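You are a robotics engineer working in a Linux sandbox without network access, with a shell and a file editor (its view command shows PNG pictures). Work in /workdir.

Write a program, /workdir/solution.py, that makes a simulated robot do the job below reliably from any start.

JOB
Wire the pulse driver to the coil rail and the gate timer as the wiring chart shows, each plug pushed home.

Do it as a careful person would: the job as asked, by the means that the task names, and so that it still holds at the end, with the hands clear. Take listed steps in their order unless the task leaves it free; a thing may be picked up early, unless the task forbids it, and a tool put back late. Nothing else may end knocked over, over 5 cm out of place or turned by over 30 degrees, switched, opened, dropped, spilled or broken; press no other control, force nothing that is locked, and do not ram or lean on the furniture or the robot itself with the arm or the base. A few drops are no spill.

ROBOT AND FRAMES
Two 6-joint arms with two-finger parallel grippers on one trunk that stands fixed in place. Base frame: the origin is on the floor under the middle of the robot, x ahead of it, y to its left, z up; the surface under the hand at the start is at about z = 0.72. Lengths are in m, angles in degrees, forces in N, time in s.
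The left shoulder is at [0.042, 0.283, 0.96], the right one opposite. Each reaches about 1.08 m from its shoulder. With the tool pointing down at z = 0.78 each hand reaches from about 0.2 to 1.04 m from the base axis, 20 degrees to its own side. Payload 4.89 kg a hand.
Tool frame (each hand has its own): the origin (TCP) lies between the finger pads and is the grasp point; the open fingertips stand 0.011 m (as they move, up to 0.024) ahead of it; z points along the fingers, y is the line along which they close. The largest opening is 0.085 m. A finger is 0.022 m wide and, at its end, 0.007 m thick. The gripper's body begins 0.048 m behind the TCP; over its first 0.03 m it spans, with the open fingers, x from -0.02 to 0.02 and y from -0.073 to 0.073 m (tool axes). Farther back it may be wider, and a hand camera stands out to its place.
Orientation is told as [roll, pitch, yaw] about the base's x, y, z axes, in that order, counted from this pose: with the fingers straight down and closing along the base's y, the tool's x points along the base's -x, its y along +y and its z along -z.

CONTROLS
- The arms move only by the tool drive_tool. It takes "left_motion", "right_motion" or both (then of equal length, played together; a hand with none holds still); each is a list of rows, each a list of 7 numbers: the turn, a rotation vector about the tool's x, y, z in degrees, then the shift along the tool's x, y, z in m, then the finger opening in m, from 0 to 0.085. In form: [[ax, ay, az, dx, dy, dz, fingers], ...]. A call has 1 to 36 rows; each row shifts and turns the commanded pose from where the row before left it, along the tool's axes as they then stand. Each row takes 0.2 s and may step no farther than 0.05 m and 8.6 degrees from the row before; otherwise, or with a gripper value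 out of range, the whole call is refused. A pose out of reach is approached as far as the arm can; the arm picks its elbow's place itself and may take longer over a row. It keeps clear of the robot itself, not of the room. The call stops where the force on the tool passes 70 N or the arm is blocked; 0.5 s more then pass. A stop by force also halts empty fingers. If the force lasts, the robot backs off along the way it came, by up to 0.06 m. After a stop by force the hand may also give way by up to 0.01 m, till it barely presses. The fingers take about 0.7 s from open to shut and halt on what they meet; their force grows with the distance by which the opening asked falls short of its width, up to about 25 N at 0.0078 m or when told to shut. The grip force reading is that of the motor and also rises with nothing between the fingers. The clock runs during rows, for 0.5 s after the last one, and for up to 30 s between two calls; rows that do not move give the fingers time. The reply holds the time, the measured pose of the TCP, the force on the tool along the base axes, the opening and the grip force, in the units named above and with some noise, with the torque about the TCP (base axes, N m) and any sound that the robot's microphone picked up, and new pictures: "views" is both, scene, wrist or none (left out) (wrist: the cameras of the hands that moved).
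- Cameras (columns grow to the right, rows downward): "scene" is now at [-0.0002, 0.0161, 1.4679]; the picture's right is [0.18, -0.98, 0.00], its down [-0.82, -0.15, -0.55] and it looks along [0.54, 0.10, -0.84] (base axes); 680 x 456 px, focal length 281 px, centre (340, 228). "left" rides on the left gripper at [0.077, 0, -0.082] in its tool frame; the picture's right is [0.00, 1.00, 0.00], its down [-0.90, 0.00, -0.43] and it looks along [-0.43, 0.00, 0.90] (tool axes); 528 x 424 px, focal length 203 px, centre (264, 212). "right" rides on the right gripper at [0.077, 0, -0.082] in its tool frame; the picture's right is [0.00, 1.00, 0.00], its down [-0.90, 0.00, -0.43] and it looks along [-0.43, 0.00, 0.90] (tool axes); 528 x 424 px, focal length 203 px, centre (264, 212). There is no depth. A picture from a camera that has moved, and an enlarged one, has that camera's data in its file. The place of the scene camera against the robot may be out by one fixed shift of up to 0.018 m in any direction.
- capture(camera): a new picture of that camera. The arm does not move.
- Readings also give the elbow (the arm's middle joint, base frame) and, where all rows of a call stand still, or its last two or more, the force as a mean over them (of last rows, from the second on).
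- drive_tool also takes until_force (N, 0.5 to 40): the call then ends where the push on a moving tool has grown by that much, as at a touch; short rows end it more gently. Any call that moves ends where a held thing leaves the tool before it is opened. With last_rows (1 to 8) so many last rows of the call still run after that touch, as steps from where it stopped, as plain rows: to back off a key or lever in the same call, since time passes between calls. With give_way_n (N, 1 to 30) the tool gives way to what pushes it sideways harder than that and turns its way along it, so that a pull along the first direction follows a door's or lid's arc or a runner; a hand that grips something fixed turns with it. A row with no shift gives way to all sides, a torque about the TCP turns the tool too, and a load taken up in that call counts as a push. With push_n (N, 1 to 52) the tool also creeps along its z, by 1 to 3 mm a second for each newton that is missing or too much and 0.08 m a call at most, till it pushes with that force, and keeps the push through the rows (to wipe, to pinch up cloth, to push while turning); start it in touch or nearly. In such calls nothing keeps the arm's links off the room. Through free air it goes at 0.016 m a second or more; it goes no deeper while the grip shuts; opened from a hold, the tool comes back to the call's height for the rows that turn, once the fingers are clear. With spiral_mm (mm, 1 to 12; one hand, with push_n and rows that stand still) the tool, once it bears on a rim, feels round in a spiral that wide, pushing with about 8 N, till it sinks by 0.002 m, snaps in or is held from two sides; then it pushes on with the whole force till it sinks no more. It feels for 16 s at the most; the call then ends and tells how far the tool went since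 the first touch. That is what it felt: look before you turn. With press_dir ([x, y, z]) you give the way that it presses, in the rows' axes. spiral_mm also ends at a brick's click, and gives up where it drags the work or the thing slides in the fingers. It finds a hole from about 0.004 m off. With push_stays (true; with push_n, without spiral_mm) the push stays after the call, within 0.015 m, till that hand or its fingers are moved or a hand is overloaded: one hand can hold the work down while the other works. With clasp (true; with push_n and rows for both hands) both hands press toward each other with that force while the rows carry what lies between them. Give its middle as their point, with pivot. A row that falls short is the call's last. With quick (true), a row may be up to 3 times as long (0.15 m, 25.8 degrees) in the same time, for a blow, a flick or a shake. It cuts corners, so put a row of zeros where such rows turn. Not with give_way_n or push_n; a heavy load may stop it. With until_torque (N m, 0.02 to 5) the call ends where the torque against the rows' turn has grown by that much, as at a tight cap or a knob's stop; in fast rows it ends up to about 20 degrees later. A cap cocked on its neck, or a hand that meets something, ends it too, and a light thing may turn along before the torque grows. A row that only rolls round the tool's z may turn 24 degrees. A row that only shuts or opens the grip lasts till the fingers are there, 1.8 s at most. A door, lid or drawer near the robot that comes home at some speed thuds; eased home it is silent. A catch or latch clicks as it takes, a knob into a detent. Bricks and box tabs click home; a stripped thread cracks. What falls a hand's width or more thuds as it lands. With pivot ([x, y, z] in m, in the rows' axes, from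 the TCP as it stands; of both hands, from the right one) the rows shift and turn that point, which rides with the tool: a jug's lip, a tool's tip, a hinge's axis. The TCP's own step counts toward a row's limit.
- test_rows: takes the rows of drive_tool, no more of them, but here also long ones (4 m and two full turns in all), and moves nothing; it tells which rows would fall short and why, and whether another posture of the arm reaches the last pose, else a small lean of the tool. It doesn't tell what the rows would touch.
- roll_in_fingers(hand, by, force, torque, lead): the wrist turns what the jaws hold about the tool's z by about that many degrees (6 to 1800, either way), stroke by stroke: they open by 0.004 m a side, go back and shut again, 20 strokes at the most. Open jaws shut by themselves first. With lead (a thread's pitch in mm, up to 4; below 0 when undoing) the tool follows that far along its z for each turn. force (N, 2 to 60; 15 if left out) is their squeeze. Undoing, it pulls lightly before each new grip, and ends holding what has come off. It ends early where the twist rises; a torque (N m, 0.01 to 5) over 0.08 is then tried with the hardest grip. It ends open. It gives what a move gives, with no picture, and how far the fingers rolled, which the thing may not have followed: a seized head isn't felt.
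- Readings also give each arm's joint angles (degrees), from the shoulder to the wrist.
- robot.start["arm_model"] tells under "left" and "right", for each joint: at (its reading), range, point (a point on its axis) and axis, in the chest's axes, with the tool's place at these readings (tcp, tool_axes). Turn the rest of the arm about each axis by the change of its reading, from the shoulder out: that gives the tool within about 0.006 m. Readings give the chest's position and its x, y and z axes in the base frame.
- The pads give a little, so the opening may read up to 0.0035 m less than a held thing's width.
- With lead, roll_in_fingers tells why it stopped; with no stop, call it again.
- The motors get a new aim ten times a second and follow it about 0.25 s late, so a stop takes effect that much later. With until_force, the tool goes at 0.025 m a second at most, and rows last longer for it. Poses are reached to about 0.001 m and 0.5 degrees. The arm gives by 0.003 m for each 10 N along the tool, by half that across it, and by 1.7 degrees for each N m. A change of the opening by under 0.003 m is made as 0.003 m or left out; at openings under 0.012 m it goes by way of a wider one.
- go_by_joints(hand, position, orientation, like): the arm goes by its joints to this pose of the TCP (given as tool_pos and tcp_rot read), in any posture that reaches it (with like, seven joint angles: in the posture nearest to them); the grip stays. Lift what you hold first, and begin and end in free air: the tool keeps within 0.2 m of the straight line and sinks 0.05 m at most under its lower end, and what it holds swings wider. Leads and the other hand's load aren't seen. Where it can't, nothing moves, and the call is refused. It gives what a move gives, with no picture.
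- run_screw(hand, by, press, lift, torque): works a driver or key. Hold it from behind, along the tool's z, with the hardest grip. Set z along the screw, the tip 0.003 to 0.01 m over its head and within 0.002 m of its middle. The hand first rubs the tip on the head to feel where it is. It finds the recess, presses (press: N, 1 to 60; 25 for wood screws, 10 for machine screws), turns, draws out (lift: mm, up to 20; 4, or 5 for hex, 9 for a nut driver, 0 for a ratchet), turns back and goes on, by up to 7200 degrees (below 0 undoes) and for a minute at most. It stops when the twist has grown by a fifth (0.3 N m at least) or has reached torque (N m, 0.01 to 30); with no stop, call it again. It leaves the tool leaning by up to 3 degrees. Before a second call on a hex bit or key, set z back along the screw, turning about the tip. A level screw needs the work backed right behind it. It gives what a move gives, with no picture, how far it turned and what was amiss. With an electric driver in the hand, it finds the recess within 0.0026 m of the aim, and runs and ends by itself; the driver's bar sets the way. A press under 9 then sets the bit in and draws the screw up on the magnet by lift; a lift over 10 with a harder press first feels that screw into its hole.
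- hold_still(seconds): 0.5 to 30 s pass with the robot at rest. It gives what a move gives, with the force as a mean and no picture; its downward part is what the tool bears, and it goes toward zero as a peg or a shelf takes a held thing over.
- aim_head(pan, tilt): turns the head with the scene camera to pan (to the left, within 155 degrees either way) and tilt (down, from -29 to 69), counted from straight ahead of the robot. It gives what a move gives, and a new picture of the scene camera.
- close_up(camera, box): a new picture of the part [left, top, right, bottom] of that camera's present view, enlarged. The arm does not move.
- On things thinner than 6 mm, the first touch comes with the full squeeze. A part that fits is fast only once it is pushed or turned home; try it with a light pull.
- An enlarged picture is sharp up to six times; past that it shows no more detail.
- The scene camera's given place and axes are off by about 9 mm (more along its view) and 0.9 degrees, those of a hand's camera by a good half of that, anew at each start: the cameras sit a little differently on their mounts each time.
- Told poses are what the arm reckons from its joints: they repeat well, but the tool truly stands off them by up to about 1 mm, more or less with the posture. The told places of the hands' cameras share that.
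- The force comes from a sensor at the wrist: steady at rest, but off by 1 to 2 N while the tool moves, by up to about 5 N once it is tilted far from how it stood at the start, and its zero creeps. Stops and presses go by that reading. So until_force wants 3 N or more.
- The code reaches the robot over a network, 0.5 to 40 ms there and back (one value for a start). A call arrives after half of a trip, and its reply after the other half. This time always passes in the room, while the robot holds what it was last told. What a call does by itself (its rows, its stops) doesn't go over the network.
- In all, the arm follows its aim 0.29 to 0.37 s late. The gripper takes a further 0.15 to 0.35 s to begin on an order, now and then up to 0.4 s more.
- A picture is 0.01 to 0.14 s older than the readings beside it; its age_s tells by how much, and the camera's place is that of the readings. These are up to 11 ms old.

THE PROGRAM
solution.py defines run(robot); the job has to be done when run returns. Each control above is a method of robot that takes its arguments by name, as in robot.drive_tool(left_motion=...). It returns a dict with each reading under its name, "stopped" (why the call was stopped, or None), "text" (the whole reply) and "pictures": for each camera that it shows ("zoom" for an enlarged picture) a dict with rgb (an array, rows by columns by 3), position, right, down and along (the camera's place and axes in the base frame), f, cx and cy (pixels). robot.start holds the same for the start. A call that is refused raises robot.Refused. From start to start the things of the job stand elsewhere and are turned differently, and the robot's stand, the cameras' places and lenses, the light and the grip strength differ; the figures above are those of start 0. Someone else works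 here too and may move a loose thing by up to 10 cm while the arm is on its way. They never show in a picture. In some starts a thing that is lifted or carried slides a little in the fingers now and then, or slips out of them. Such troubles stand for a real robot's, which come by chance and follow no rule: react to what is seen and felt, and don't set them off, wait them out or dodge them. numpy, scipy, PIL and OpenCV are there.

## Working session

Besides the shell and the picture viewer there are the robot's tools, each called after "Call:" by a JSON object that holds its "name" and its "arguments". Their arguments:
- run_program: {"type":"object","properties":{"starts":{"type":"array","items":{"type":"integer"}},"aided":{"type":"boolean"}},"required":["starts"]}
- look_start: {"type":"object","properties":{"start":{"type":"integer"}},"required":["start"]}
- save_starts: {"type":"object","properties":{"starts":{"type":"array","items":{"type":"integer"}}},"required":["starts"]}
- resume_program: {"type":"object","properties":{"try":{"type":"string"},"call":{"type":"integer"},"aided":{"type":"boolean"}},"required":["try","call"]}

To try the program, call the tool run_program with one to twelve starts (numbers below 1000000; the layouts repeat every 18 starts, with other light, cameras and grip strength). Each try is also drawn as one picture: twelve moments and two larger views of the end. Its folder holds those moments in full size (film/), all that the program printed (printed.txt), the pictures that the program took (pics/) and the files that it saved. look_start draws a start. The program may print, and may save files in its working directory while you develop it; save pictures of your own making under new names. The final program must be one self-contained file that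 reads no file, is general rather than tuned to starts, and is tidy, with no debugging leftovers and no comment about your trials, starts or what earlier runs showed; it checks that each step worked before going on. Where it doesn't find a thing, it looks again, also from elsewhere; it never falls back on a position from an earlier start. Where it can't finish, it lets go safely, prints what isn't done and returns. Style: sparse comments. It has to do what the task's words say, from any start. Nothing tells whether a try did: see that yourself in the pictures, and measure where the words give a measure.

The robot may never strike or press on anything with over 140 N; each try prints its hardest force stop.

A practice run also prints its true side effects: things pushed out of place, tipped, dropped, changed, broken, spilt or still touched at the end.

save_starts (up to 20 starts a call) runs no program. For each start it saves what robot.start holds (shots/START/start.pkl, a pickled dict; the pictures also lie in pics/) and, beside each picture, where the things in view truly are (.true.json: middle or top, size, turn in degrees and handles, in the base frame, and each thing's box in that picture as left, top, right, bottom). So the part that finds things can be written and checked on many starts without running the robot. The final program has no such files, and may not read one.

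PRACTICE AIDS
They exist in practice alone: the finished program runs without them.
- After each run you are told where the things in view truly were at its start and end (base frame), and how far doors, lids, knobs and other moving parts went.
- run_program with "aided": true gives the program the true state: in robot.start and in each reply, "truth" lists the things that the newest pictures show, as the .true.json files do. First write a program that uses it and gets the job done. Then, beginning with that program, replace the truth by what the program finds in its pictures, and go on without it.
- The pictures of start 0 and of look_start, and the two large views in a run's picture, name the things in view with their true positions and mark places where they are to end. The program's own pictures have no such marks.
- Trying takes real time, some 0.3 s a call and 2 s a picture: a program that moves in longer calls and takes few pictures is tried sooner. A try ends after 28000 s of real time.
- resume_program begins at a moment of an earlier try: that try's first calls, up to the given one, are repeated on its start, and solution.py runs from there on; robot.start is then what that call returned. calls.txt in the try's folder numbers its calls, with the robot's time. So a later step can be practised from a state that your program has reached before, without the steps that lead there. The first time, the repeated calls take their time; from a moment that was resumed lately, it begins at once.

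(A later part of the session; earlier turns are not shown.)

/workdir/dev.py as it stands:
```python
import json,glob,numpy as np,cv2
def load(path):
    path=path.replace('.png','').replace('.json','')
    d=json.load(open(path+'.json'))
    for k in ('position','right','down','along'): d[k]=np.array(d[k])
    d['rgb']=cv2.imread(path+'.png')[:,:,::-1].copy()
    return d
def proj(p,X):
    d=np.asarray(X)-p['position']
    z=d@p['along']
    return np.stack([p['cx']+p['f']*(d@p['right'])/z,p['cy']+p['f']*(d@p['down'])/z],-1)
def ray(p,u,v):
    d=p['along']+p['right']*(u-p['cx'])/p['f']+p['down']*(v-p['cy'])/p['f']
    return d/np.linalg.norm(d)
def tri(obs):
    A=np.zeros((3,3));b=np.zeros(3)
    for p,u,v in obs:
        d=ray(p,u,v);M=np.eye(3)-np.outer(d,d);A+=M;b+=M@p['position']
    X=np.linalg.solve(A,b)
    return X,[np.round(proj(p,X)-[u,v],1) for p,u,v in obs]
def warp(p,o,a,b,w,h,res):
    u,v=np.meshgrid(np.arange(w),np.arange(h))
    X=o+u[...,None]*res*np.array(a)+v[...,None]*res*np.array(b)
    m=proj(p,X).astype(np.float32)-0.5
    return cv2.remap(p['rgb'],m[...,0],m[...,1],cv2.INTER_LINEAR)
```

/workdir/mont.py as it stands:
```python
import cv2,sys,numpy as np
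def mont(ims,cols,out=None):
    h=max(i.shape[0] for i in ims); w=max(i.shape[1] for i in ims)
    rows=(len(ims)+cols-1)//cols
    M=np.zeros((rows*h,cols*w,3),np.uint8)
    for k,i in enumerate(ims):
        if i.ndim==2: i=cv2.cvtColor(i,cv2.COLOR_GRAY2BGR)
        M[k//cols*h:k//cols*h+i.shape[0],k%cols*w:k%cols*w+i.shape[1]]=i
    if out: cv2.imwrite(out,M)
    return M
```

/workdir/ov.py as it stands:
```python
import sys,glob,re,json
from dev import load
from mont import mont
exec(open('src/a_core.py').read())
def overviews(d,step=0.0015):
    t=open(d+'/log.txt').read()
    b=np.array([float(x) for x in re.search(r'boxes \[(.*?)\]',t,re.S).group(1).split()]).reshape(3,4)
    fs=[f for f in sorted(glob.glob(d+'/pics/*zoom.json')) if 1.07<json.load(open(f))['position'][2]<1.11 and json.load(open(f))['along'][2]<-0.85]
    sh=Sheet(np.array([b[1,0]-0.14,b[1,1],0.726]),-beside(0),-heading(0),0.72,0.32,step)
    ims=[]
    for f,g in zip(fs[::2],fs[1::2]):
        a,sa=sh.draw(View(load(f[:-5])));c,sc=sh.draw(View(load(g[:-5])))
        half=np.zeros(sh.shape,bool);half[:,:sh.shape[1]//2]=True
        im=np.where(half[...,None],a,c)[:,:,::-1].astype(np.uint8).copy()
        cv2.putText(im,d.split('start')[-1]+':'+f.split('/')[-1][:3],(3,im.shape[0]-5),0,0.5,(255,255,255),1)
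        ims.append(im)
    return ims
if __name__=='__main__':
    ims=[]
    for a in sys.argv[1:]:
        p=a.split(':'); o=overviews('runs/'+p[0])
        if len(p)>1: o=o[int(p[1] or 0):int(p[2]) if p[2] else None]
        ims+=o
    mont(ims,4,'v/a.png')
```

View /workdir/v/a.png

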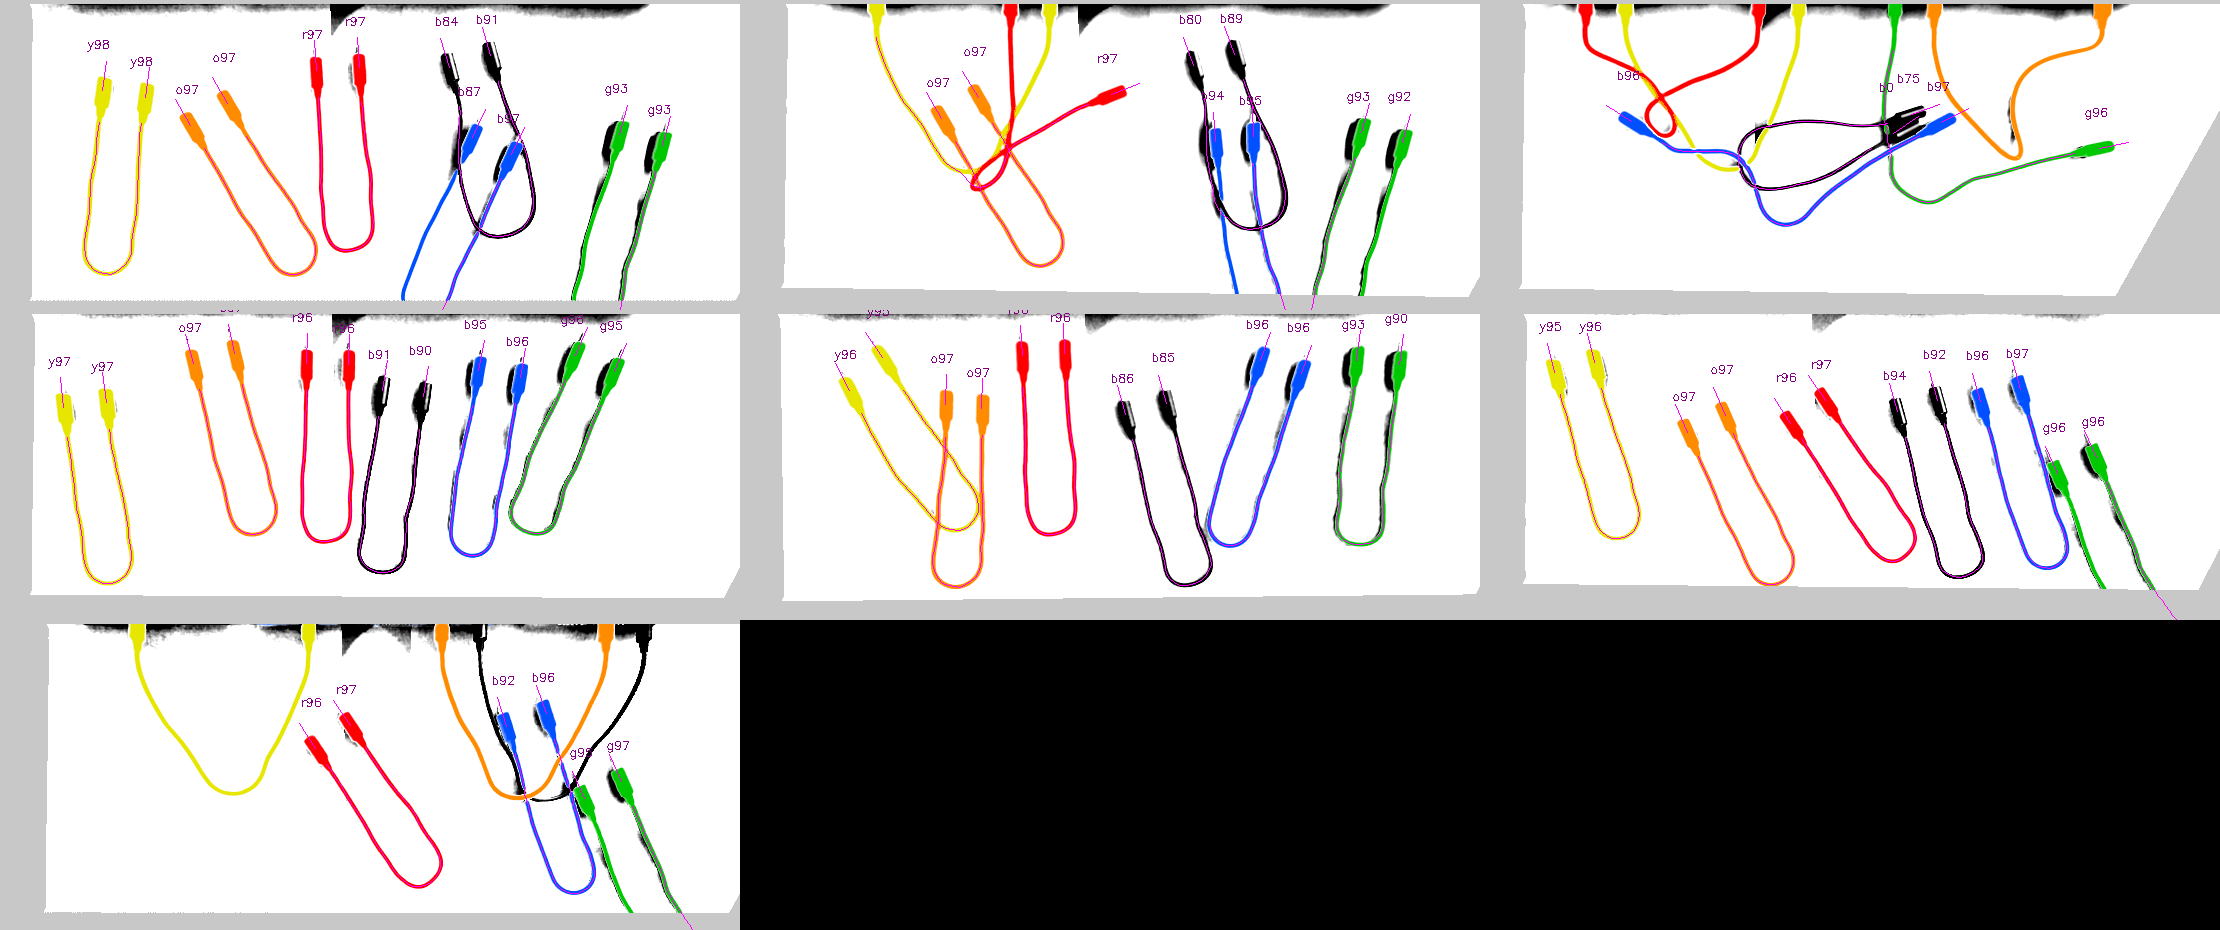

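Call:
{"name": "run_program", "arguments": {"starts": [3,4,5,6,7,8,9,10]}}

```text
start 3: the program ran to its end; ended at 646 s after 356 calls; force stops 0; side effects: wr blue a on the floor; wr blue b on the floor; picture: runs/011_start3/film.png
truly, at the start (base frame, m): red lead middle [0.464, -0.037, 0.723]; red plug middle [0.567, -0.009, 0.726], turned -86.0 degrees; red plug middle [0.57, -0.051, 0.726], turned -86.0 degrees; yellow lead middle [0.442, 0.193, 0.723]; yellow plug middle [0.548, 0.199, 0.726], turned -98.0 degrees; yellow plug middle [0.542, 0.158, 0.726], turned -98.0 degrees; blue lead middle [0.399, -0.137, 0.723]; blue plug middle [0.503, -0.16, 0.726], turned -114.0 degrees; blue plug middle [0.486, -0.198, 0.726], turned -114.0 degrees; green lead middle [0.399, -0.297, 0.723]; green plug middle [0.508, -0.303, 0.726], turned -104.0 degrees; green plug middle [0.497, -0.343, 0.726], turned -104.0 degrees; orange lead middle [0.435, 0.04, 0.723]; orange plug middle [0.516, 0.113, 0.726], turned -60.0 degrees; orange plug middle [0.537, 0.077, 0.726], turned -60.0 degrees; black lead middle [0.476, -0.182, 0.726]
truly, at the end (base frame, m): red lead middle [0.525, 0.119, 0.738]; red plug middle [0.621, 0.198, 0.754], turned -90.0 degrees; red plug middle [0.621, 0.038, 0.753], turned -90.0 degrees; yellow lead middle [0.525, 0.083, 0.737]; yellow plug middle [0.621, 0.162, 0.754], turned -90.0 degrees; yellow plug middle [0.621, 0.002, 0.754], turned -90.0 degrees; blue lead middle [0.242, -0.714, 0.004]; blue plug middle [0.31, -0.852, 0.006], turned 145.0 degrees; blue plug middle [0.089, -0.63, 0.006], turned 57.0 degrees; green lead middle [0.523, -0.161, 0.741]; green plug middle [0.623, -0.086, 0.754], turned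 -90.0 degrees; green plug middle [0.623, -0.239, 0.754], turned -90.0 degrees; orange lead middle [0.529, -0.175, 0.74]; orange plug middle [0.622, -0.122, 0.754], turned -90.0 degrees; orange plug middle [0.622, -0.275, 0.754], turned -91.0 degrees; black lead middle [0.569, -0.242, 0.744]
Not plugged in: COIL 3, OUT 3

start 4: the program ran to its end; ended at 397 s after 217 calls; force stops 0; side effects: none; picture: runs/011_start4/film.png
truly, at the start (base frame, m): red lead middle [0.425, -0.097, 0.723]; red plug middle [0.531, -0.085, 0.726], turned -95.0 degrees; red plug middle [0.527, -0.127, 0.726], turned -95.0 degrees; yellow lead middle [0.347, 0.055, 0.723]; yellow plug middle [0.43, 0.121, 0.726], turned -63.0 degrees; yellow plug middle [0.449, 0.083, 0.726], turned -63.0 degrees; blue lead middle [0.366, -0.287, 0.723]; blue plug middle [0.472, -0.303, 0.726], turned -110.0 degrees; blue plug middle [0.458, -0.342, 0.726], turned -110.0 degrees; green lead middle [0.328, -0.422, 0.723]; green plug middle [0.434, -0.399, 0.726], turned -89.0 degrees; green plug middle [0.435, -0.441, 0.726], turned -89.0 degrees; orange lead middle [0.416, -0.016, 0.723]; orange plug middle [0.515, 0.028, 0.726], turned -77.0 degrees; orange plug middle [0.524, -0.013, 0.726], turned -77.0 degrees; black lead middle [0.429, -0.221, 0.723]
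truly, at the end (base frame, m): red lead middle [0.475, 0.018, 0.738]; red plug middle [0.571, 0.098, 0.754], turned -89.0 degrees; red plug middle [0.571, -0.062, 0.754], turned -90.0 degrees; yellow lead middle [0.475, -0.018, 0.739]; yellow plug middle [0.571, 0.062, 0.754], turned -90.0 degrees; yellow plug middle [0.571, -0.098, 0.754], turned -90.0 degrees; blue lead middle [0.474, -0.052, 0.739]; blue plug middle [0.571, 0.026, 0.754], turned -90.0 degrees; blue plug middle [0.571, -0.134, 0.753], turned -90.0 degrees; green lead middle [0.473, -0.262, 0.745]; green plug middle [0.573, -0.186, 0.754], turned -90.0 degrees; green plug middle [0.573, -0.339, 0.754], turned -90.0 degrees; orange lead middle [0.48, -0.292, 0.739]; orange plug middle [0.572, -0.222, 0.754], turned -90.0 degrees; orange plug middle [0.573, -0.375, 0.754], turned -90.0 degrees; black lead middle [0.474, -0.335, 0.738]
All twelve plugs are home.

start 5: the program ran to its end; ended at 517 s after 246 calls; force stops 0; side effects: none; picture: runs/011_start5/film.png
truly, at the start (base frame, m): red lead middle [0.425, -0.054, 0.724]; red plug middle [0.532, -0.041, 0.726], turned -90.0 degrees; red plug middle [0.525, -0.075, 0.726], turned -89.0 degrees; yellow lead middle [0.432, 0.136, 0.723]; yellow plug middle [0.538, 0.143, 0.726], turned -98.0 degrees; yellow plug middle [0.533, 0.102, 0.726], turned -98.0 degrees; blue lead middle [0.461, -0.199, 0.725]; blue plug middle [0.555, -0.239, 0.726], turned -125.0 degrees; blue plug middle [0.54, -0.277, 0.726], turned -126.0 degrees; green lead middle [0.408, -0.393, 0.723]; green plug middle [0.496, -0.329, 0.726], turned -65.0 degrees; green plug middle [0.514, -0.367, 0.726], turned -65.0 degrees; orange lead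 middle [0.389, -0.009, 0.724]; orange plug middle [0.486, 0.045, 0.726], turned -71.0 degrees; orange plug middle [0.493, 0.01, 0.726], turned -69.0 degrees; black lead middle [0.421, -0.127, 0.725]
truly, at the end (base frame, m): red lead middle [0.518, -0.032, 0.735]; red plug middle [0.478, 0.135, 0.728], turned -106.0 degrees; red plug middle [0.492, -0.096, 0.73], turned 65.0 degrees; yellow lead middle [0.525, 0.037, 0.737]; yellow plug middle [0.62, 0.111, 0.754], turned -88.0 degrees; yellow plug middle [0.619, -0.047, 0.754], turned -93.0 degrees; blue lead middle [0.529, -0.026, 0.741]; blue plug middle [0.621, 0.075, 0.754], turned -87.0 degrees; blue plug middle [0.621, -0.084, 0.754], turned -89.0 degrees; green lead middle [0.524, -0.213, 0.736]; green plug middle [0.623, -0.136, 0.754], turned -90.0 degrees; green plug middle [0.623, -0.289, 0.754], turned -90.0 degrees; orange lead middle [0.55, -0.204, 0.735]; orange plug middle [0.623, -0.172, 0.754], turned -90.0 degrees; orange plug middle [0.622, -0.325, 0.754], turned -91.0 degrees; black lead middle [0.508, -0.22, 0.735]
the left hand did not arrive (None)
Not plugged in: COIL 1, OUT 1, IN 3, GATE 3

start 6: the program ran to its end; ended at 433 s after 216 calls; force stops 0; side effects: none; picture: runs/011_start6/film.png
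truly, at the start (base frame, m): red lead middle [0.419, 0.119, 0.723]; red plug middle [0.525, 0.127, 0.726], turned -97.0 degrees; red plug middle [0.52, 0.086, 0.726], turned -97.0 degrees; yellow lead middle [0.459, 0.331, 0.723]; yellow plug middle [0.562, 0.354, 0.726], turned -89.0 degrees; yellow plug middle [0.563, 0.312, 0.726], turned -89.0 degrees; blue lead middle [0.43, -0.053, 0.723]; blue plug middle [0.532, -0.087, 0.726], turned -120.0 degrees; blue plug middle [0.511, -0.123, 0.726], turned -120.0 degrees; green lead middle [0.402, -0.243, 0.723]; green plug middle [0.501, -0.198, 0.726], turned -77.0 degrees; green plug middle [0.511, -0.239, 0.726], turned -77.0 degrees; orange lead middle [0.467, 0.255, 0.723]; orange plug middle [0.575, 0.269, 0.726], turned -94.0 degrees; orange plug middle [0.572, 0.227, 0.726], turned -94.0 degrees; black lead middle [0.424, 0.047, 0.723]
truly, at the end (base frame, m): red lead middle [0.526, 0.216, 0.735]; red plug middle [0.621, 0.298, 0.753], turned -89.0 degrees; red plug middle [0.621, 0.138, 0.754], turned -90.0 degrees; yellow lead middle [0.525, 0.182, 0.739]; yellow plug middle [0.621, 0.262, 0.754], turned -90.0 degrees; yellow plug middle [0.621, 0.102, 0.754], turned -90.0 degrees; blue lead middle [0.536, 0.143, 0.743]; blue plug middle [0.621, 0.226, 0.754], turned -90.0 degrees; blue plug middle [0.619, 0.066, 0.755], turned -90.0 degrees; green lead middle [0.524, -0.065, 0.738]; green plug middle [0.623, 0.014, 0.754], turned -90.0 degrees; green plug middle [0.623, -0.139, 0.754], turned -90.0 degrees; orange lead middle [0.53, -0.086, 0.738]; orange plug middle [0.623, -0.022, 0.754], turned -90.0 degrees; orange plug middle [0.623, -0.175, 0.754], turned -91.0 degrees; black lead middle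 [0.524, -0.135, 0.737]
All twelve plugs are home.

start 7: the program ran to its end; ended at 558 s after 265 calls; force stops 0; side effects: none; picture: runs/011_start7/film.png
truly, at the start (base frame, m): red lead middle [0.284, -0.085, 0.723]; red plug middle [0.391, -0.083, 0.726], turned -101.0 degrees; red plug middle [0.383, -0.125, 0.726], turned -101.0 degrees; yellow lead middle [0.296, 0.049, 0.723]; yellow plug middle [0.366, 0.129, 0.726], turned -53.0 degrees; yellow plug middle [0.391, 0.096, 0.726], turned -52.0 degrees; blue lead middle [0.299, -0.36, 0.724]; blue plug middle [0.371, -0.283, 0.726], turned -51.0 degrees; blue plug middle [0.395, -0.315, 0.726], turned -54.0 degrees; green lead middle [0.261, -0.34, 0.724]; green plug middle [0.362, -0.377, 0.726], turned -123.0 degrees; green plug middle [0.341, -0.416, 0.726], turned -120.0 degrees; orange lead middle [0.247, -0.021, 0.725]; orange plug middle [0.35, 0.007, 0.726], turned -83.0 degrees; orange plug middle [0.355, -0.032, 0.726], turned -88.0 degrees; black lead middle [0.304, -0.188, 0.723]
truly, at the end (base frame, m): red lead middle [0.375, 0.018, 0.736]; red plug middle [0.471, 0.098, 0.754], turned -90.0 degrees; red plug middle [0.471, -0.062, 0.754], turned -90.0 degrees; yellow lead middle [0.375, -0.016, 0.738]; yellow plug middle [0.471, 0.062, 0.754], turned -90.0 degrees; yellow plug middle [0.471, -0.098, 0.754], turned -90.0 degrees; blue lead middle [0.377, -0.066, 0.739]; blue plug middle [0.471, 0.026, 0.754], turned -89.0 degrees; blue plug middle [0.471, -0.134, 0.754], turned -90.0 degrees; green lead middle [0.403, -0.255, 0.749]; green plug middle [0.473, -0.339, 0.754], turned 89.0 degrees; green plug middle [0.473, -0.186, 0.754], turned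 90.0 degrees; orange lead middle [0.375, -0.298, 0.736]; orange plug middle [0.473, -0.222, 0.754], turned -90.0 degrees; orange plug middle [0.473, -0.375, 0.754], turned -91.0 degrees; black lead middle [0.373, -0.334, 0.74]
All twelve plugs are home.

start 8: the program ran to its end; ended at 583 s after 329 calls; force stops 0; side effects: none; picture: runs/011_start8/film.png
truly, at the start (base frame, m): red lead middle [0.366, -0.053, 0.724]; red plug middle [0.472, -0.061, 0.726], turned -104.0 degrees; red plug middle [0.462, -0.101, 0.726], turned -105.0 degrees; yellow lead middle [0.333, 0.197, 0.723]; yellow plug middle [0.44, 0.195, 0.726], turned -103.0 degrees; yellow plug middle [0.431, 0.154, 0.726], turned -103.0 degrees; blue lead middle [0.299, -0.251, 0.723]; blue plug middle [0.405, -0.242, 0.726], turned -96.0 degrees; blue plug middle [0.401, -0.283, 0.726], turned -96.0 degrees; green lead middle [0.32, -0.367, 0.723]; green plug middle [0.421, -0.326, 0.726], turned -79.0 degrees; green plug middle [0.429, -0.367, 0.726], turned -79.0 degrees; orange lead middle [0.337, 0.005, 0.725]; orange plug middle [0.446, 0.033, 0.726], turned -85.0 degrees; orange plug middle [0.44, -0.001, 0.726], turned -80.0 degrees; black lead middle [0.365, -0.186, 0.723]
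truly, at the end (base frame, m): red lead middle [0.472, 0.013, 0.754]; red plug middle [0.52, 0.147, 0.753], turned -87.0 degrees; red plug middle [0.521, -0.012, 0.754], turned -89.0 degrees; yellow lead middle [0.425, 0.033, 0.738]; yellow plug middle [0.521, 0.112, 0.754], turned -89.0 degrees; yellow plug middle [0.521, -0.048, 0.754], turned -91.0 degrees; blue lead middle [0.424, 0.002, 0.739]; blue plug middle [0.521, 0.076, 0.754], turned -89.0 degrees; blue plug middle [0.521, -0.083, 0.754], turned -91.0 degrees; green lead middle [0.425, -0.22, 0.737]; green plug middle [0.523, -0.136, 0.754], turned -90.0 degrees; green plug middle [0.523, -0.289, 0.754], turned -90.0 degrees; orange lead middle [0.477, -0.182, 0.755]; orange plug middle [0.515, -0.124, 0.734], turned -20.0 degrees; orange plug middle [0.523, -0.324, 0.754], turned 83.0 degrees; black lead middle [0.435, -0.269, 0.739]
Not plugged in: IN 2

start 9: the program ran to its end; ended at 257 s after 126 calls; force stops 0; side effects: none; picture: runs/011_start9/film.png
truly, at the start (base frame, m): red lead middle [0.434, -0.082, 0.723]; red plug middle [0.54, -0.08, 0.726], turned -100.0 degrees; red plug middle [0.532, -0.122, 0.726], turned -100.0 degrees; yellow lead middle [0.44, 0.114, 0.723]; yellow plug middle [0.54, 0.148, 0.726], turned -83.0 degrees; yellow plug middle [0.546, 0.107, 0.726], turned -83.0 degrees; blue lead middle [0.378, -0.281, 0.723]; blue plug middle [0.482, -0.258, 0.726], turned -89.0 degrees; blue plug middle [0.483, -0.3, 0.726], turned -89.0 degrees; green lead middle [0.457, -0.428, 0.723]; green plug middle [0.556, -0.384, 0.726], turned -77.0 degrees; green plug middle [0.565, -0.424, 0.726], turned -77.0 degrees; orange lead middle [0.397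, 0.001, 0.723]; orange plug middle [0.506, 0.003, 0.726], turned -101.0 degrees; orange plug middle [0.498, -0.038, 0.726], turned -101.0 degrees; black lead middle [0.479, -0.206, 0.723]
truly, at the end (base frame, m): red lead middle [0.434, -0.084, 0.723]; red plug middle [0.54, -0.08, 0.726], turned -100.0 degrees; red plug middle [0.532, -0.122, 0.726], turned -100.0 degrees; yellow lead middle [0.44, 0.114, 0.723]; yellow plug middle [0.54, 0.148, 0.726], turned -83.0 degrees; yellow plug middle [0.546, 0.107, 0.726], turned -83.0 degrees; blue lead middle [0.528, -0.078, 0.742]; blue plug middle [0.617, 0.024, 0.754], turned -86.0 degrees; blue plug middle [0.62, -0.135, 0.754], turned -88.0 degrees; green lead middle [0.523, -0.264, 0.738]; green plug middle [0.623, -0.186, 0.754], turned -89.0 degrees; green plug middle [0.623, -0.339, 0.754], turned -90.0 degrees; orange lead middle [0.424, -0.083, 0.725]; orange plug middle [0.514, 0.0, 0.726], turned -65.0 degrees; orange plug middle [0.532, -0.151, 0.727], turned -112.0 degrees; black lead middle [0.53, -0.321, 0.737]
the right hand did not arrive (None)
Not plugged in: COIL 1, COIL 2, OUT 1, OUT 2, IN 2, GATE 2

start 10: the program ran to its end; ended at 803 s after 396 calls; force stops 1, the hardest at 70 N; side effects: none; picture: runs/011_start10/film.png
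truly, at the start (base frame, m): red lead middle [0.428, -0.048, 0.723]; red plug middle [0.529, -0.016, 0.726], turned -83.0 degrees; red plug middle [0.534, -0.058, 0.726], turned -83.0 degrees; yellow lead middle [0.335, 0.113, 0.723]; yellow plug middle [0.402, 0.196, 0.726], turned -51.0 degrees; yellow plug middle [0.428, 0.164, 0.726], turned -51.0 degrees; blue lead middle [0.321, -0.197, 0.724]; blue plug middle [0.42, -0.156, 0.726], turned -79.0 degrees; blue plug middle [0.428, -0.199, 0.726], turned -79.0 degrees; green lead middle [0.411, -0.25, 0.723]; green plug middle [0.514, -0.285, 0.726], turned -120.0 degrees; green plug middle [0.494, -0.322, 0.726], turned -120.0 degrees; orange lead middle [0.358, 0.076, 0.726]; orange plug middle [0.471, 0.069, 0.726], turned -99.0 degrees; orange plug middle [0.45, 0.026, 0.726], turned -104.0 degrees; black lead middle [0.407, -0.107, 0.723]
truly, at the end (base frame, m): red lead middle [0.429, -0.058, 0.723]; red plug middle [0.527, -0.017, 0.726], turned -79.0 degrees; red plug middle [0.533, -0.046, 0.726], turned -72.0 degrees; yellow lead middle [0.475, 0.083, 0.738]; yellow plug middle [0.571, 0.162, 0.754], turned -90.0 degrees; yellow plug middle [0.571, 0.002, 0.754], turned -90.0 degrees; blue lead middle [0.446, -0.071, 0.726]; blue plug middle [0.528, 0.048, 0.726], turned -65.0 degrees; blue plug middle [0.499, -0.066, 0.726], turned -71.0 degrees; green lead middle [0.474, -0.166, 0.74]; green plug middle [0.573, -0.086, 0.754], turned -90.0 degrees; green plug middle [0.573, -0.239, 0.754], turned -90.0 degrees; orange lead middle [0.455, -0.185, 0.744]; orange plug middle [0.573, -0.275, 0.754], turned -88.0 degrees; orange plug middle [0.36, -0.138, 0.726], turned -160.0 degrees; black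 lead middle [0.482, -0.226, 0.739]
Not plugged in: COIL 1, COIL 3, OUT 1, OUT 3, IN 2
```

```bash
cd /workdir; python3 lg.py '011_start[359]' 'order|take|press|TROUBLE|spiral|regrip|laid|gaps|caught'
```

```text
== 011_start3
14.7 order orange yellow red blue green black 3.757  ; caught F
23.1 take orange GATE 2 0.005 F 0.098 0.136 31 0.987  r
38.1 take orange IN 2 0.005 F 0.147 0.154 22 0.987  l ; p22(1,-1) r SNAP ; p22(-0,-0) l SNAP
71.4 order yellow red blue green black 4.893  ; caught F
79.8 take yellow OUT 2 0.005 F 0.09 0.218 -8 0.983  r
96.7 take yellow COIL 2 0.005 F 0.127 0.237 13 0.988  l ; p22(2,-1) l SNAP ; p22(3,-1) r SNAP
126.3 order red blue green black 4.901  ; caught F
128.6 take red OUT 1 0.005 F 0.064 0.009 4 0.980  r
145.6 take red COIL 1 0.005 F 0.128 0.023 12 0.983  l ; p22(3,-1) l SNAP ; p22(2,-1) r SNAP
177.5 order blue green black 3.008  ; caught T
180.0 take blue OUT 3 0.005 F 0.149 -0.138 -24 0.906  r
197.1 TROUBLE the right hand did not arrive (row 10 the force on the tool cha) r F[2.7, -6.2, -2.0] w0.0122
198.9 TROUBLE the right hand did not arrive (row 4 the force on the tool cha) r F[4.8, -7.8, -3.2] w0.0122
223.5 gaps [0.0, 0.0, None, 1.0, 1.0, None, None, 2.5, None, None, 1.5, None] 
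225.8 order blue black green 5.671  ; caught T
228.6 take blue OUT 3 0.005 T 0.111 -0.081 -46 0.884  r
250.7 TROUBLE the right hand did not arrive (row 8 the force on the tool cha) r F[2.4, -5.9, -2.4] w0.0119
252.2 TROUBLE the right hand did not arrive (row 2 the force on the tool cha) r F[2.1, -3.7, -1.2] w0.0122
275.6 gaps [0.0, 0.5, None, 1.0, 1.0, None, None, 3.0, None, None, 2.0, None]  THUD
277.8 order green black 3.523  ; caught F
285.1 take green IN 1 0.005 F 0.132 -0.243 -13 0.982  l
299.0 take green GATE 1 0.005 F 0.159 -0.32 -32 0.980  r ; p22(1,-1) r SNAP ; p22(-1,-1) l SNAP
329.2 order black 4.243  ; caught T
341.3 TROUBLE the black lead cannot be reached  l F[-0.1, -0.1, 0.0] w0.0241
344.1 order black 4.546  ; caught T
352.8 TROUBLE the black lead cannot be reached  r F[-0.2, -0.1, 0.3] w0.0241
355.6 order black 2.132  ; caught T
355.6 TROUBLE the black lead cannot be reached  r F[0.2, -0.7, -0.2] w0.0241
371.9 gaps [0.0, 0.0, None, 1.0, 1.0, None, 2.0, 3.0, None, 0.5, 2.0, None] 
374.4 order black 0.0  ; caught T
383.2 take black IN 3 0.038 F 0.178 0.011 152 0.654  l ; laid 0.175 -0.079 88 
405.9 order black 4.564  ; caught T
412.6 take black GATE 3 0.011 T 0.132 -0.052 0 0.692  r
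421.4 TROUBLE the black plug was not gripped  r F[0.3, 0.2, 0.4] w0.0079
425.3 order black 3.590  ; caught T
427.4 take black GATE 3 0.005 T 0.12 -0.038 21 0.884  r
453.2 take black IN 3 0.005 F 0.075 -0.081 -26 0.902  l ; p22(-14,-1) r ; spiral  ; p36(7,0) r ; regrip 
517.3 TROUBLE the plug is not home in GATE 3  r F[0.4, 0.1, 0.1] w0.0209 ; p22(0,-0) l SNAP
544.5 gaps [0.0, 0.5, None, 1.0, 1.0, None, 2.0, 3.0, 2.0, 0.5, 2.0, None] 
547.1 order black 3.279  ; caught T
547.1 TROUBLE the black lead cannot be reached  r F[0.5, -0.1, -0.1] w0.0241
563.9 gaps [0.0, 0.0, None, 1.0, 1.0, None, 2.0, 3.0, 2.0, 0.5, 2.0, None] 
565.8 order black 1.162  ; caught T
570.3 take black GATE 3 0.038 F 0.034 -0.237 40 0.774  r ; laid 0.155 -0.273 -74 
592.4 order black 0.0  ; caught T
595.6 take black GATE 3 0.005 F 0.126 -0.301 -43 0.985  r ; p22(-13,1) r ; spiral  ; p36(3,-2) r SNAP
== 011_start5
16.6 order orange red yellow blue green black 8.0  ; caught T
25.8 take orange GATE 2 0.005 F 0.142 0.119 21 0.984  r
48.7 take orange IN 2 0.005 F 0.164 0.141 31 0.986  l ; p22(2,-1) r SNAP ; p22(1,-1) l SNAP
101.0 order yellow red blue green black 3.0  ; caught F
109.5 take yellow OUT 2 0.005 F 0.101 0.211 -8 0.984  r
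125.9 take yellow COIL 2 0.005 F 0.13 0.232 15 0.984  l ; p22(3,-1) l SNAP ; p22(2,-1) r SNAP
155.3 order red blue green black 4.002  ; caught T
160.1 take red COIL 1 0.05 F 0.174 0.011 110 0.0  r
177.9 TROUBLE the right hand did not arrive (row 16 the force on the tool cha) r F[2.0, -4.1, -1.3] w0.0031
179.3 TROUBLE the right hand did not arrive (row 1 the force on the tool cha) r F[3.4, -7.2, -1.4] w0.0031
194.1 gaps [None, 0.0, None, None, 0.5, None, None, 1.0, None, None, 1.5, None] 
196.2 order red blue green black 9.0  ; caught T
212.3 take red OUT 1 0.038 F 0.201 0.142 111 0.967  r ; laid 0.155 0.083 -74 
237.1 order red blue black green 4.002  ; caught T
243.9 take red COIL 1 0.005 F 0.14 0.161 99 0.983  l
256.8 TROUBLE the left hand did not arrive (row 5 the force on the tool cha) l F[1.2, -3.3, -1.1] w0.012
262.0 TROUBLE the left hand did not arrive (row 6 the force on the tool cha) l F[1.8, -4.2, -0.7] w0.012
285.5 gaps [None, 0.5, None, None, 1.5, None, None, 1.0, None, None, 2.0, None] 
287.6 order blue green black red 2.359  ; caught T
290.4 take blue OUT 3 0.005 F 0.095 -0.168 -36 0.984  r
333.2 take blue COIL 3 0.005 F 0.09 -0.173 24 0.985  l ; p22(2,-1) l SNAP ; p22(2,-1) r SNAP
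391.7 order green black red 3.599  ; caught F
399.6 take green IN 1 0.005 F 0.14 -0.22 25 0.985  l
415.4 take green GATE 1 0.005 F 0.137 -0.241 -21 0.980  r ; p22(2,-1) r SNAP ; p22(1,-0) l SNAP
446.7 order black red 3.912  ; caught T
453.6 take black GATE 3 0.005 T 0.138 -0.033 -67 0.904  r
459.5 TROUBLE something is in the way of the black plug  r F[0.0, 1.4, 0.8] w0.0199
462.5 order black red 1.897  ; caught T
471.6 take black IN 3 0.074 F 0.127 -0.02 -35 0.733  l
476.6 TROUBLE the black plug was not gripped  l F[1.0, 0.5, 0.2] w0.0
480.9 order black red -0.3  ; caught T
484.0 take black GATE 3 0.038 F 0.169 -0.037 -97 0.836  l
506.6 TROUBLE the left hand did not arrive (None)  l F[0.4, 0.7, 0.1] w0.0031
507.8 TROUBLE the left hand did not arrive (None)  l F[0.5, 0.4, 0.2] w0.0031
== 011_start9
14.7 order blue green black orange red yellow 3.854  ; caught F
22.0 take blue OUT 3 0.005 F 0.152 -0.14 1 0.983  r
37.9 take blue COIL 3 0.005 F 0.158 -0.107 29 0.986  l ; p22(1,0) l SNAP ; p22(0,-0) r SNAP
70.5 order green black orange red yellow 3.696  ; caught F
73.2 take green IN 1 0.005 F 0.081 -0.224 13 0.982  r ; p22(1,-0) r SNAP
91.5 order green black orange red yellow 3.613  ; caught T
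94.6 take green GATE 1 0.005 F 0.086 -0.216 -56 0.985  r ; p22(0,-0) r SNAP
117.9 order black orange red yellow 3.634  ; caught T
120.5 take black GATE 3 0.005 F 0.061 -0.096 -18 0.878  r
162.3 take black IN 3 0.005 F 0.045 -0.079 16 0.913  l ; p22(0,0) r SNAP ; p22(1,0) l SNAP
217.4 order orange red yellow 3.724  ; caught T
225.3 take orange GATE 2 0.005 F 0.138 0.121 -10 0.920  r
240.8 TROUBLE the right hand did not arrive (row 6 the force on the tool cha) r F[3.9, 5.3, -1.7] w0.012
242.4 TROUBLE the right hand did not arrive (row 2 the force on the tool cha) r F[6.9, 7.9, -2.5] w0.012
```

```bash
cd /workdir; python3 ov.py 011_start3:0:8 011_start5 011_start9
```

```text
(no output)
```

View /workdir/v/a.png

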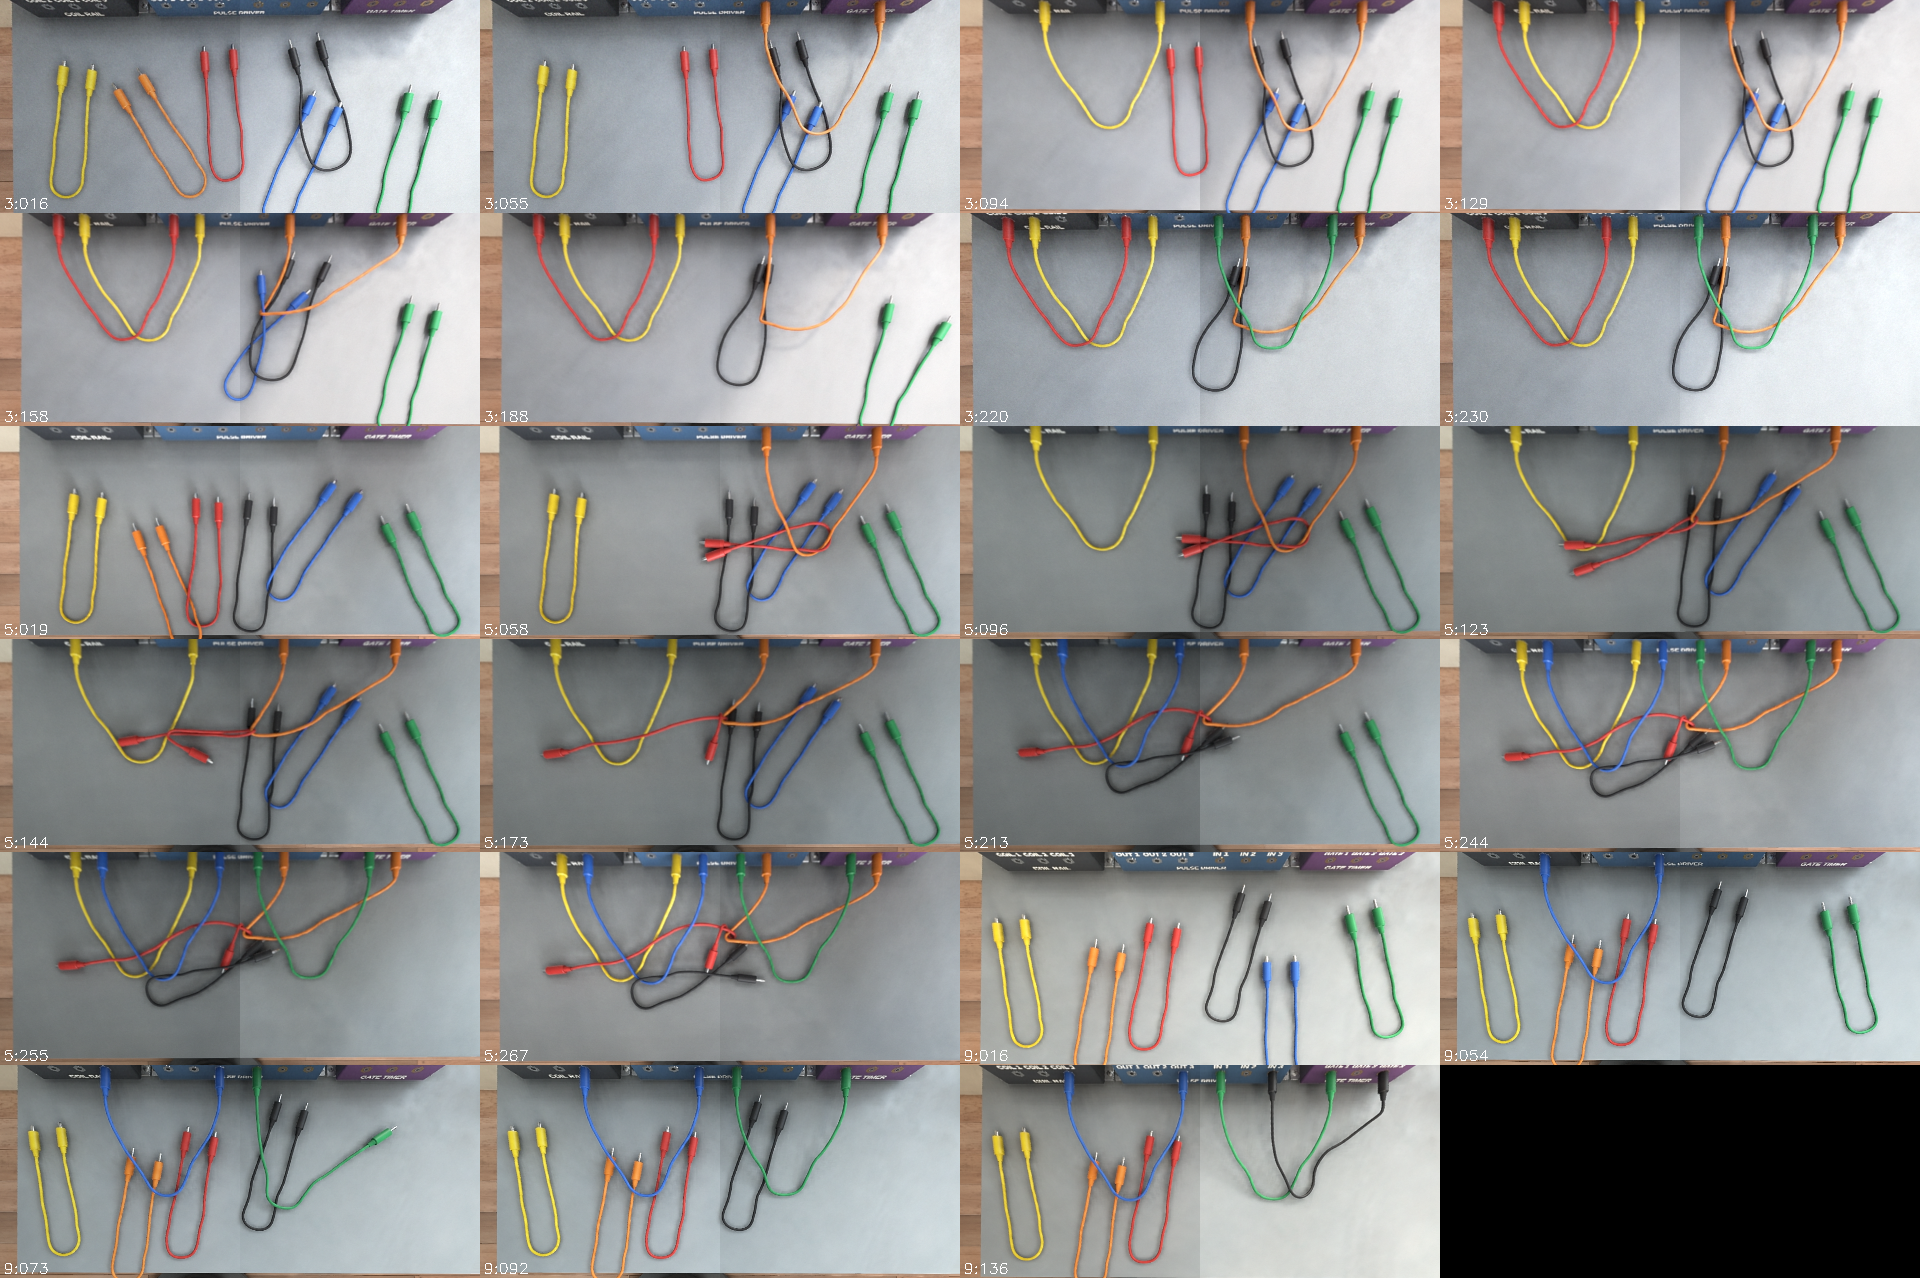

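```bash
cd /workdir; python3 lg.py '011_start8' 'order|take|press|TROUBLE|spiral|regrip|laid|caught' | cut -c1-170 | head -50;  python3 lg.py '011_start10' 'order|take|press|TROUBLE|spiral|regrip|laid|caught' | cut -c1-170| head -40; ls exp; python3 ov.py 011_start8:0:8 011_start10:0:8 011_start7:0:8 
```

```text
== 011_start8
14.4 order red yellow blue green black orange 5.392  ; caught T
22.2 take red OUT 1 0.005 F 0.073 0.008 -16 0.980  r
47.6 take red COIL 1 0.005 F 0.069 0.035 14 0.985  l ; p22(2,-1) l SNAP ; p22(1,-0) r SNAP
101.7 order yellow blue green black orange 0.793  ; caught F
105.1 take yellow OUT 2 0.005 F 0.104 0.264 -13 0.984  r
121.3 take yellow COIL 2 0.005 F 0.128 0.284 14 0.989  l ; p22(2,-0) l SNAP ; p22(1,-1) r SNAP
150.2 order blue green black orange 0.339  ; caught F
158.5 take blue COIL 3 0.005 F 0.13 -0.132 -7 0.98  l
173.6 take blue OUT 3 0.005 F 0.146 -0.162 -26 0.980  r ; p22(1,-1) l SNAP ; p22(1,-0) r SNAP
205.7 order green black orange 0.339  ; caught F
214.1 take green IN 1 0.005 F 0.116 -0.217 11 0.977  l
228.8 take green GATE 1 0.005 F 0.131 -0.24 -18 0.977  r ; p22(0,-1) r SNAP ; p22(2,-0) l SNAP
258.8 order black orange 0.313  ; caught T
265.9 take black GATE 3 0.005 F 0.066 -0.098 -2 0.872  r ; p22(1,-1) r SNAP
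332.3 order black orange 1.769  ; caught T
336.0 take black IN 3 0.05 F 0.015 -0.046 20 0.634  r ; laid 0.158 -0.088 75 
358.3 order black orange 2.843  ; caught T
361.7 take black IN 3 0.005 F 0.148 -0.046 74 0.842  r ; p22(2,-1) r SNAP
386.8 order orange 0.381  ; caught T
393.3 take orange IN 2 0.005 F 0.06 0.149 3 0.979  l
418.6 take orange GATE 2 0.005 T 0.066 0.119 -29 0.984  r ; p22(-13,-0) r ; spiral  ; p36(5,-3) r SNAP
478.0 TROUBLE the left hand did not arrive (row 3 the held thing left the t) l F[0.9, 0.6, -0.8] w0.0 ; regrip  ; p36(8,-1) r ; regrip  ; p36(5,-1) r
516.5 order orange 3.337  ; caught T
516.5 TROUBLE the orange lead cannot be reached  r F[-0.4, -0.2, -0.8] w0.0241
518.1 order orange 1.507  ; caught T
518.1 TROUBLE the orange lead cannot be reached  r F[-1.0, 0.2, -0.7] w0.0241
528.8 order orange 0.0  ; caught T
528.8 TROUBLE the orange lead cannot be reached  r F[-0.5, -0.4, -0.5] w0.0241
530.5 order orange 4.0  ; caught T
530.5 TROUBLE the orange lead cannot be reached  r F[-0.3, -0.2, -0.7] w0.0241
532.1 order orange 4.0  ; caught T
532.1 TROUBLE the orange lead cannot be reached  r F[-0.4, -0.3, -0.7] w0.0241
541.6 order orange 4.0  ; caught T
541.6 TROUBLE the orange lead cannot be reached  r F[-0.2, -0.3, -0.7] w0.0241
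543.4 order orange 3.952  ; caught T
543.4 TROUBLE the orange lead cannot be reached  r F[0.1, -0.2, -0.9] w0.0241
545.2 order orange 4.0  ; caught T
545.2 TROUBLE the orange lead cannot be reached  r F[0.0, -0.5, -0.9] w0.0241
555.5 order orange 1.536  ; caught T
555.5 TROUBLE the orange lead cannot be reached  r F[-0.6, -0.4, -0.4] w0.0241
557.1 order orange 1.613  ; caught T
557.1 TROUBLE the orange lead cannot be reached  r F[-0.3, -0.5, -0.4] w0.0241
558.7 order orange 1.539  ; caught T
558.7 TROUBLE the orange lead cannot be reached  r F[-0.2, -0.1, -0.4] w0.0241
569.2 order orange 4.0  ; caught T
569.2 TROUBLE the orange lead cannot be reached  r F[-0.3, -0.3, -0.5] w0.0241
570.8 order orange 4.0  ; caught T
570.8 TROUBLE the orange lead cannot be reached  r F[-0.2, -0.4, -0.5] w0.0241

== 011_start10
14.2 order blue green black orange yellow red 2.329  ; caught F
21.2 take blue OUT 3 0.005 F 0.157 -0.139 10 0.983  r
37.0 take blue COIL 3 0.005 F 0.167 -0.103 33 0.985  l ; p22(1,-0) l SNAP ; p22(1,-0) r SNAP
67.9 order green black orange yellow red 2.234  ; caught F
76.7 take green IN 1 0.005 F 0.072 -0.225 -30 0.980  l
92.9 take green GATE 1 0.005 F 0.126 -0.244 -14 0.978  r ; p22(2,-1) r SNAP ; p22(2,-0) l SNAP
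121.9 order black orange yellow red 2.272  ; caught T
129.2 take black GATE 3 0.005 F 0.075 -0.078 -7 0.904  r
167.9 take black IN 3 0.005 F 0.071 -0.096 9 0.863  l ; p22(1,-0) r SNAP ; p22(1,-0) l SNAP
220.9 order orange yellow red 1.292  ; caught T
223.3 take orange IN 2 0.005 F 0.116 0.13 -11 0.975  l
245.0 TROUBLE the left hand did not arrive (row 13 the force on the tool cha) l F[2.1, 4.1, -1.5] w0.0124
246.7 TROUBLE the left hand did not arrive (row 2 the force on the tool cha) l F[4.2, 5.7, -1.8] w0.0124
268.1 order orange yellow red 5.547  ; caught T
270.3 take orange GATE 2 0.005 T 0.085 -0.004 -7 0.979  r ; p22(6,-1) r SNAP
322.8 order orange yellow red 7.785  ; caught T
326.3 take orange IN 2 0.038 F 0.163 -0.121 -153 0.970  r
343.3 TROUBLE the right hand did not arrive (row 27 the force on the tool cha) r F[5.2, 3.4, -0.2] w0.0024
350.9 TROUBLE the right hand did not arrive (row 13 the force on the tool cha) r F[5.2, 3.5, -0.9] w0.002 ; regrip  ; regrip 
383.6 order orange yellow blue red 6.917  ; caught T
386.9 take orange IN 2 0.038 F 0.186 -0.024 94 0.967  r ; laid 0.211 -0.108 92 
407.7 order orange yellow blue red 6.466  ; caught T
410.8 take orange IN 2 0.038 F 0.216 -0.07 106 0.975  r ; laid 0.211 -0.108 92 
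432.4 order orange yellow blue red 4.401  ; caught T
435.3 take orange IN 2 0.038 F 0.223 -0.082 119 0.977  r ; laid 0.211 -0.108 92 
457.4 order orange yellow blue red 8.959  ; caught T
460.2 take orange IN 2 0.038 F 0.222 -0.079 115 0.975  r ; laid 0.211 -0.108 92 
482.5 order orange yellow blue red 5.136  ; caught T
485.4 take orange IN 2 0.038 F 0.223 -0.079 116 0.976  r ; laid 0.211 -0.108 92 
507.6 order orange yellow blue red 5.126  ; caught T
510.6 take orange IN 2 0.038 F 0.223 -0.081 118 0.977  r ; laid 0.211 -0.108 92 
532.8 order yellow orange blue red 5.509  ; caught F
535.8 take yellow OUT 2 0.005 F 0.157 0.224 40 0.986  r
550.2 take yellow COIL 2 0.005 F 0.185 0.256 39 0.988  l ; p22(1,-0) l SNAP ; p22(0,-0) r SNAP
579.4 order orange blue red 9.178  ; caught T
582.0 take orange IN 2 0.038 F 0.223 -0.08 117 0.975  r ; laid 0.211 -0.108 92 
603.8 order orange blue red 5.169  ; caught T
606.6 take orange IN 2 0.038 F 0.22 -0.075 109 0.975  r ; laid 0.211 -0.108 92 
dangle.py
```

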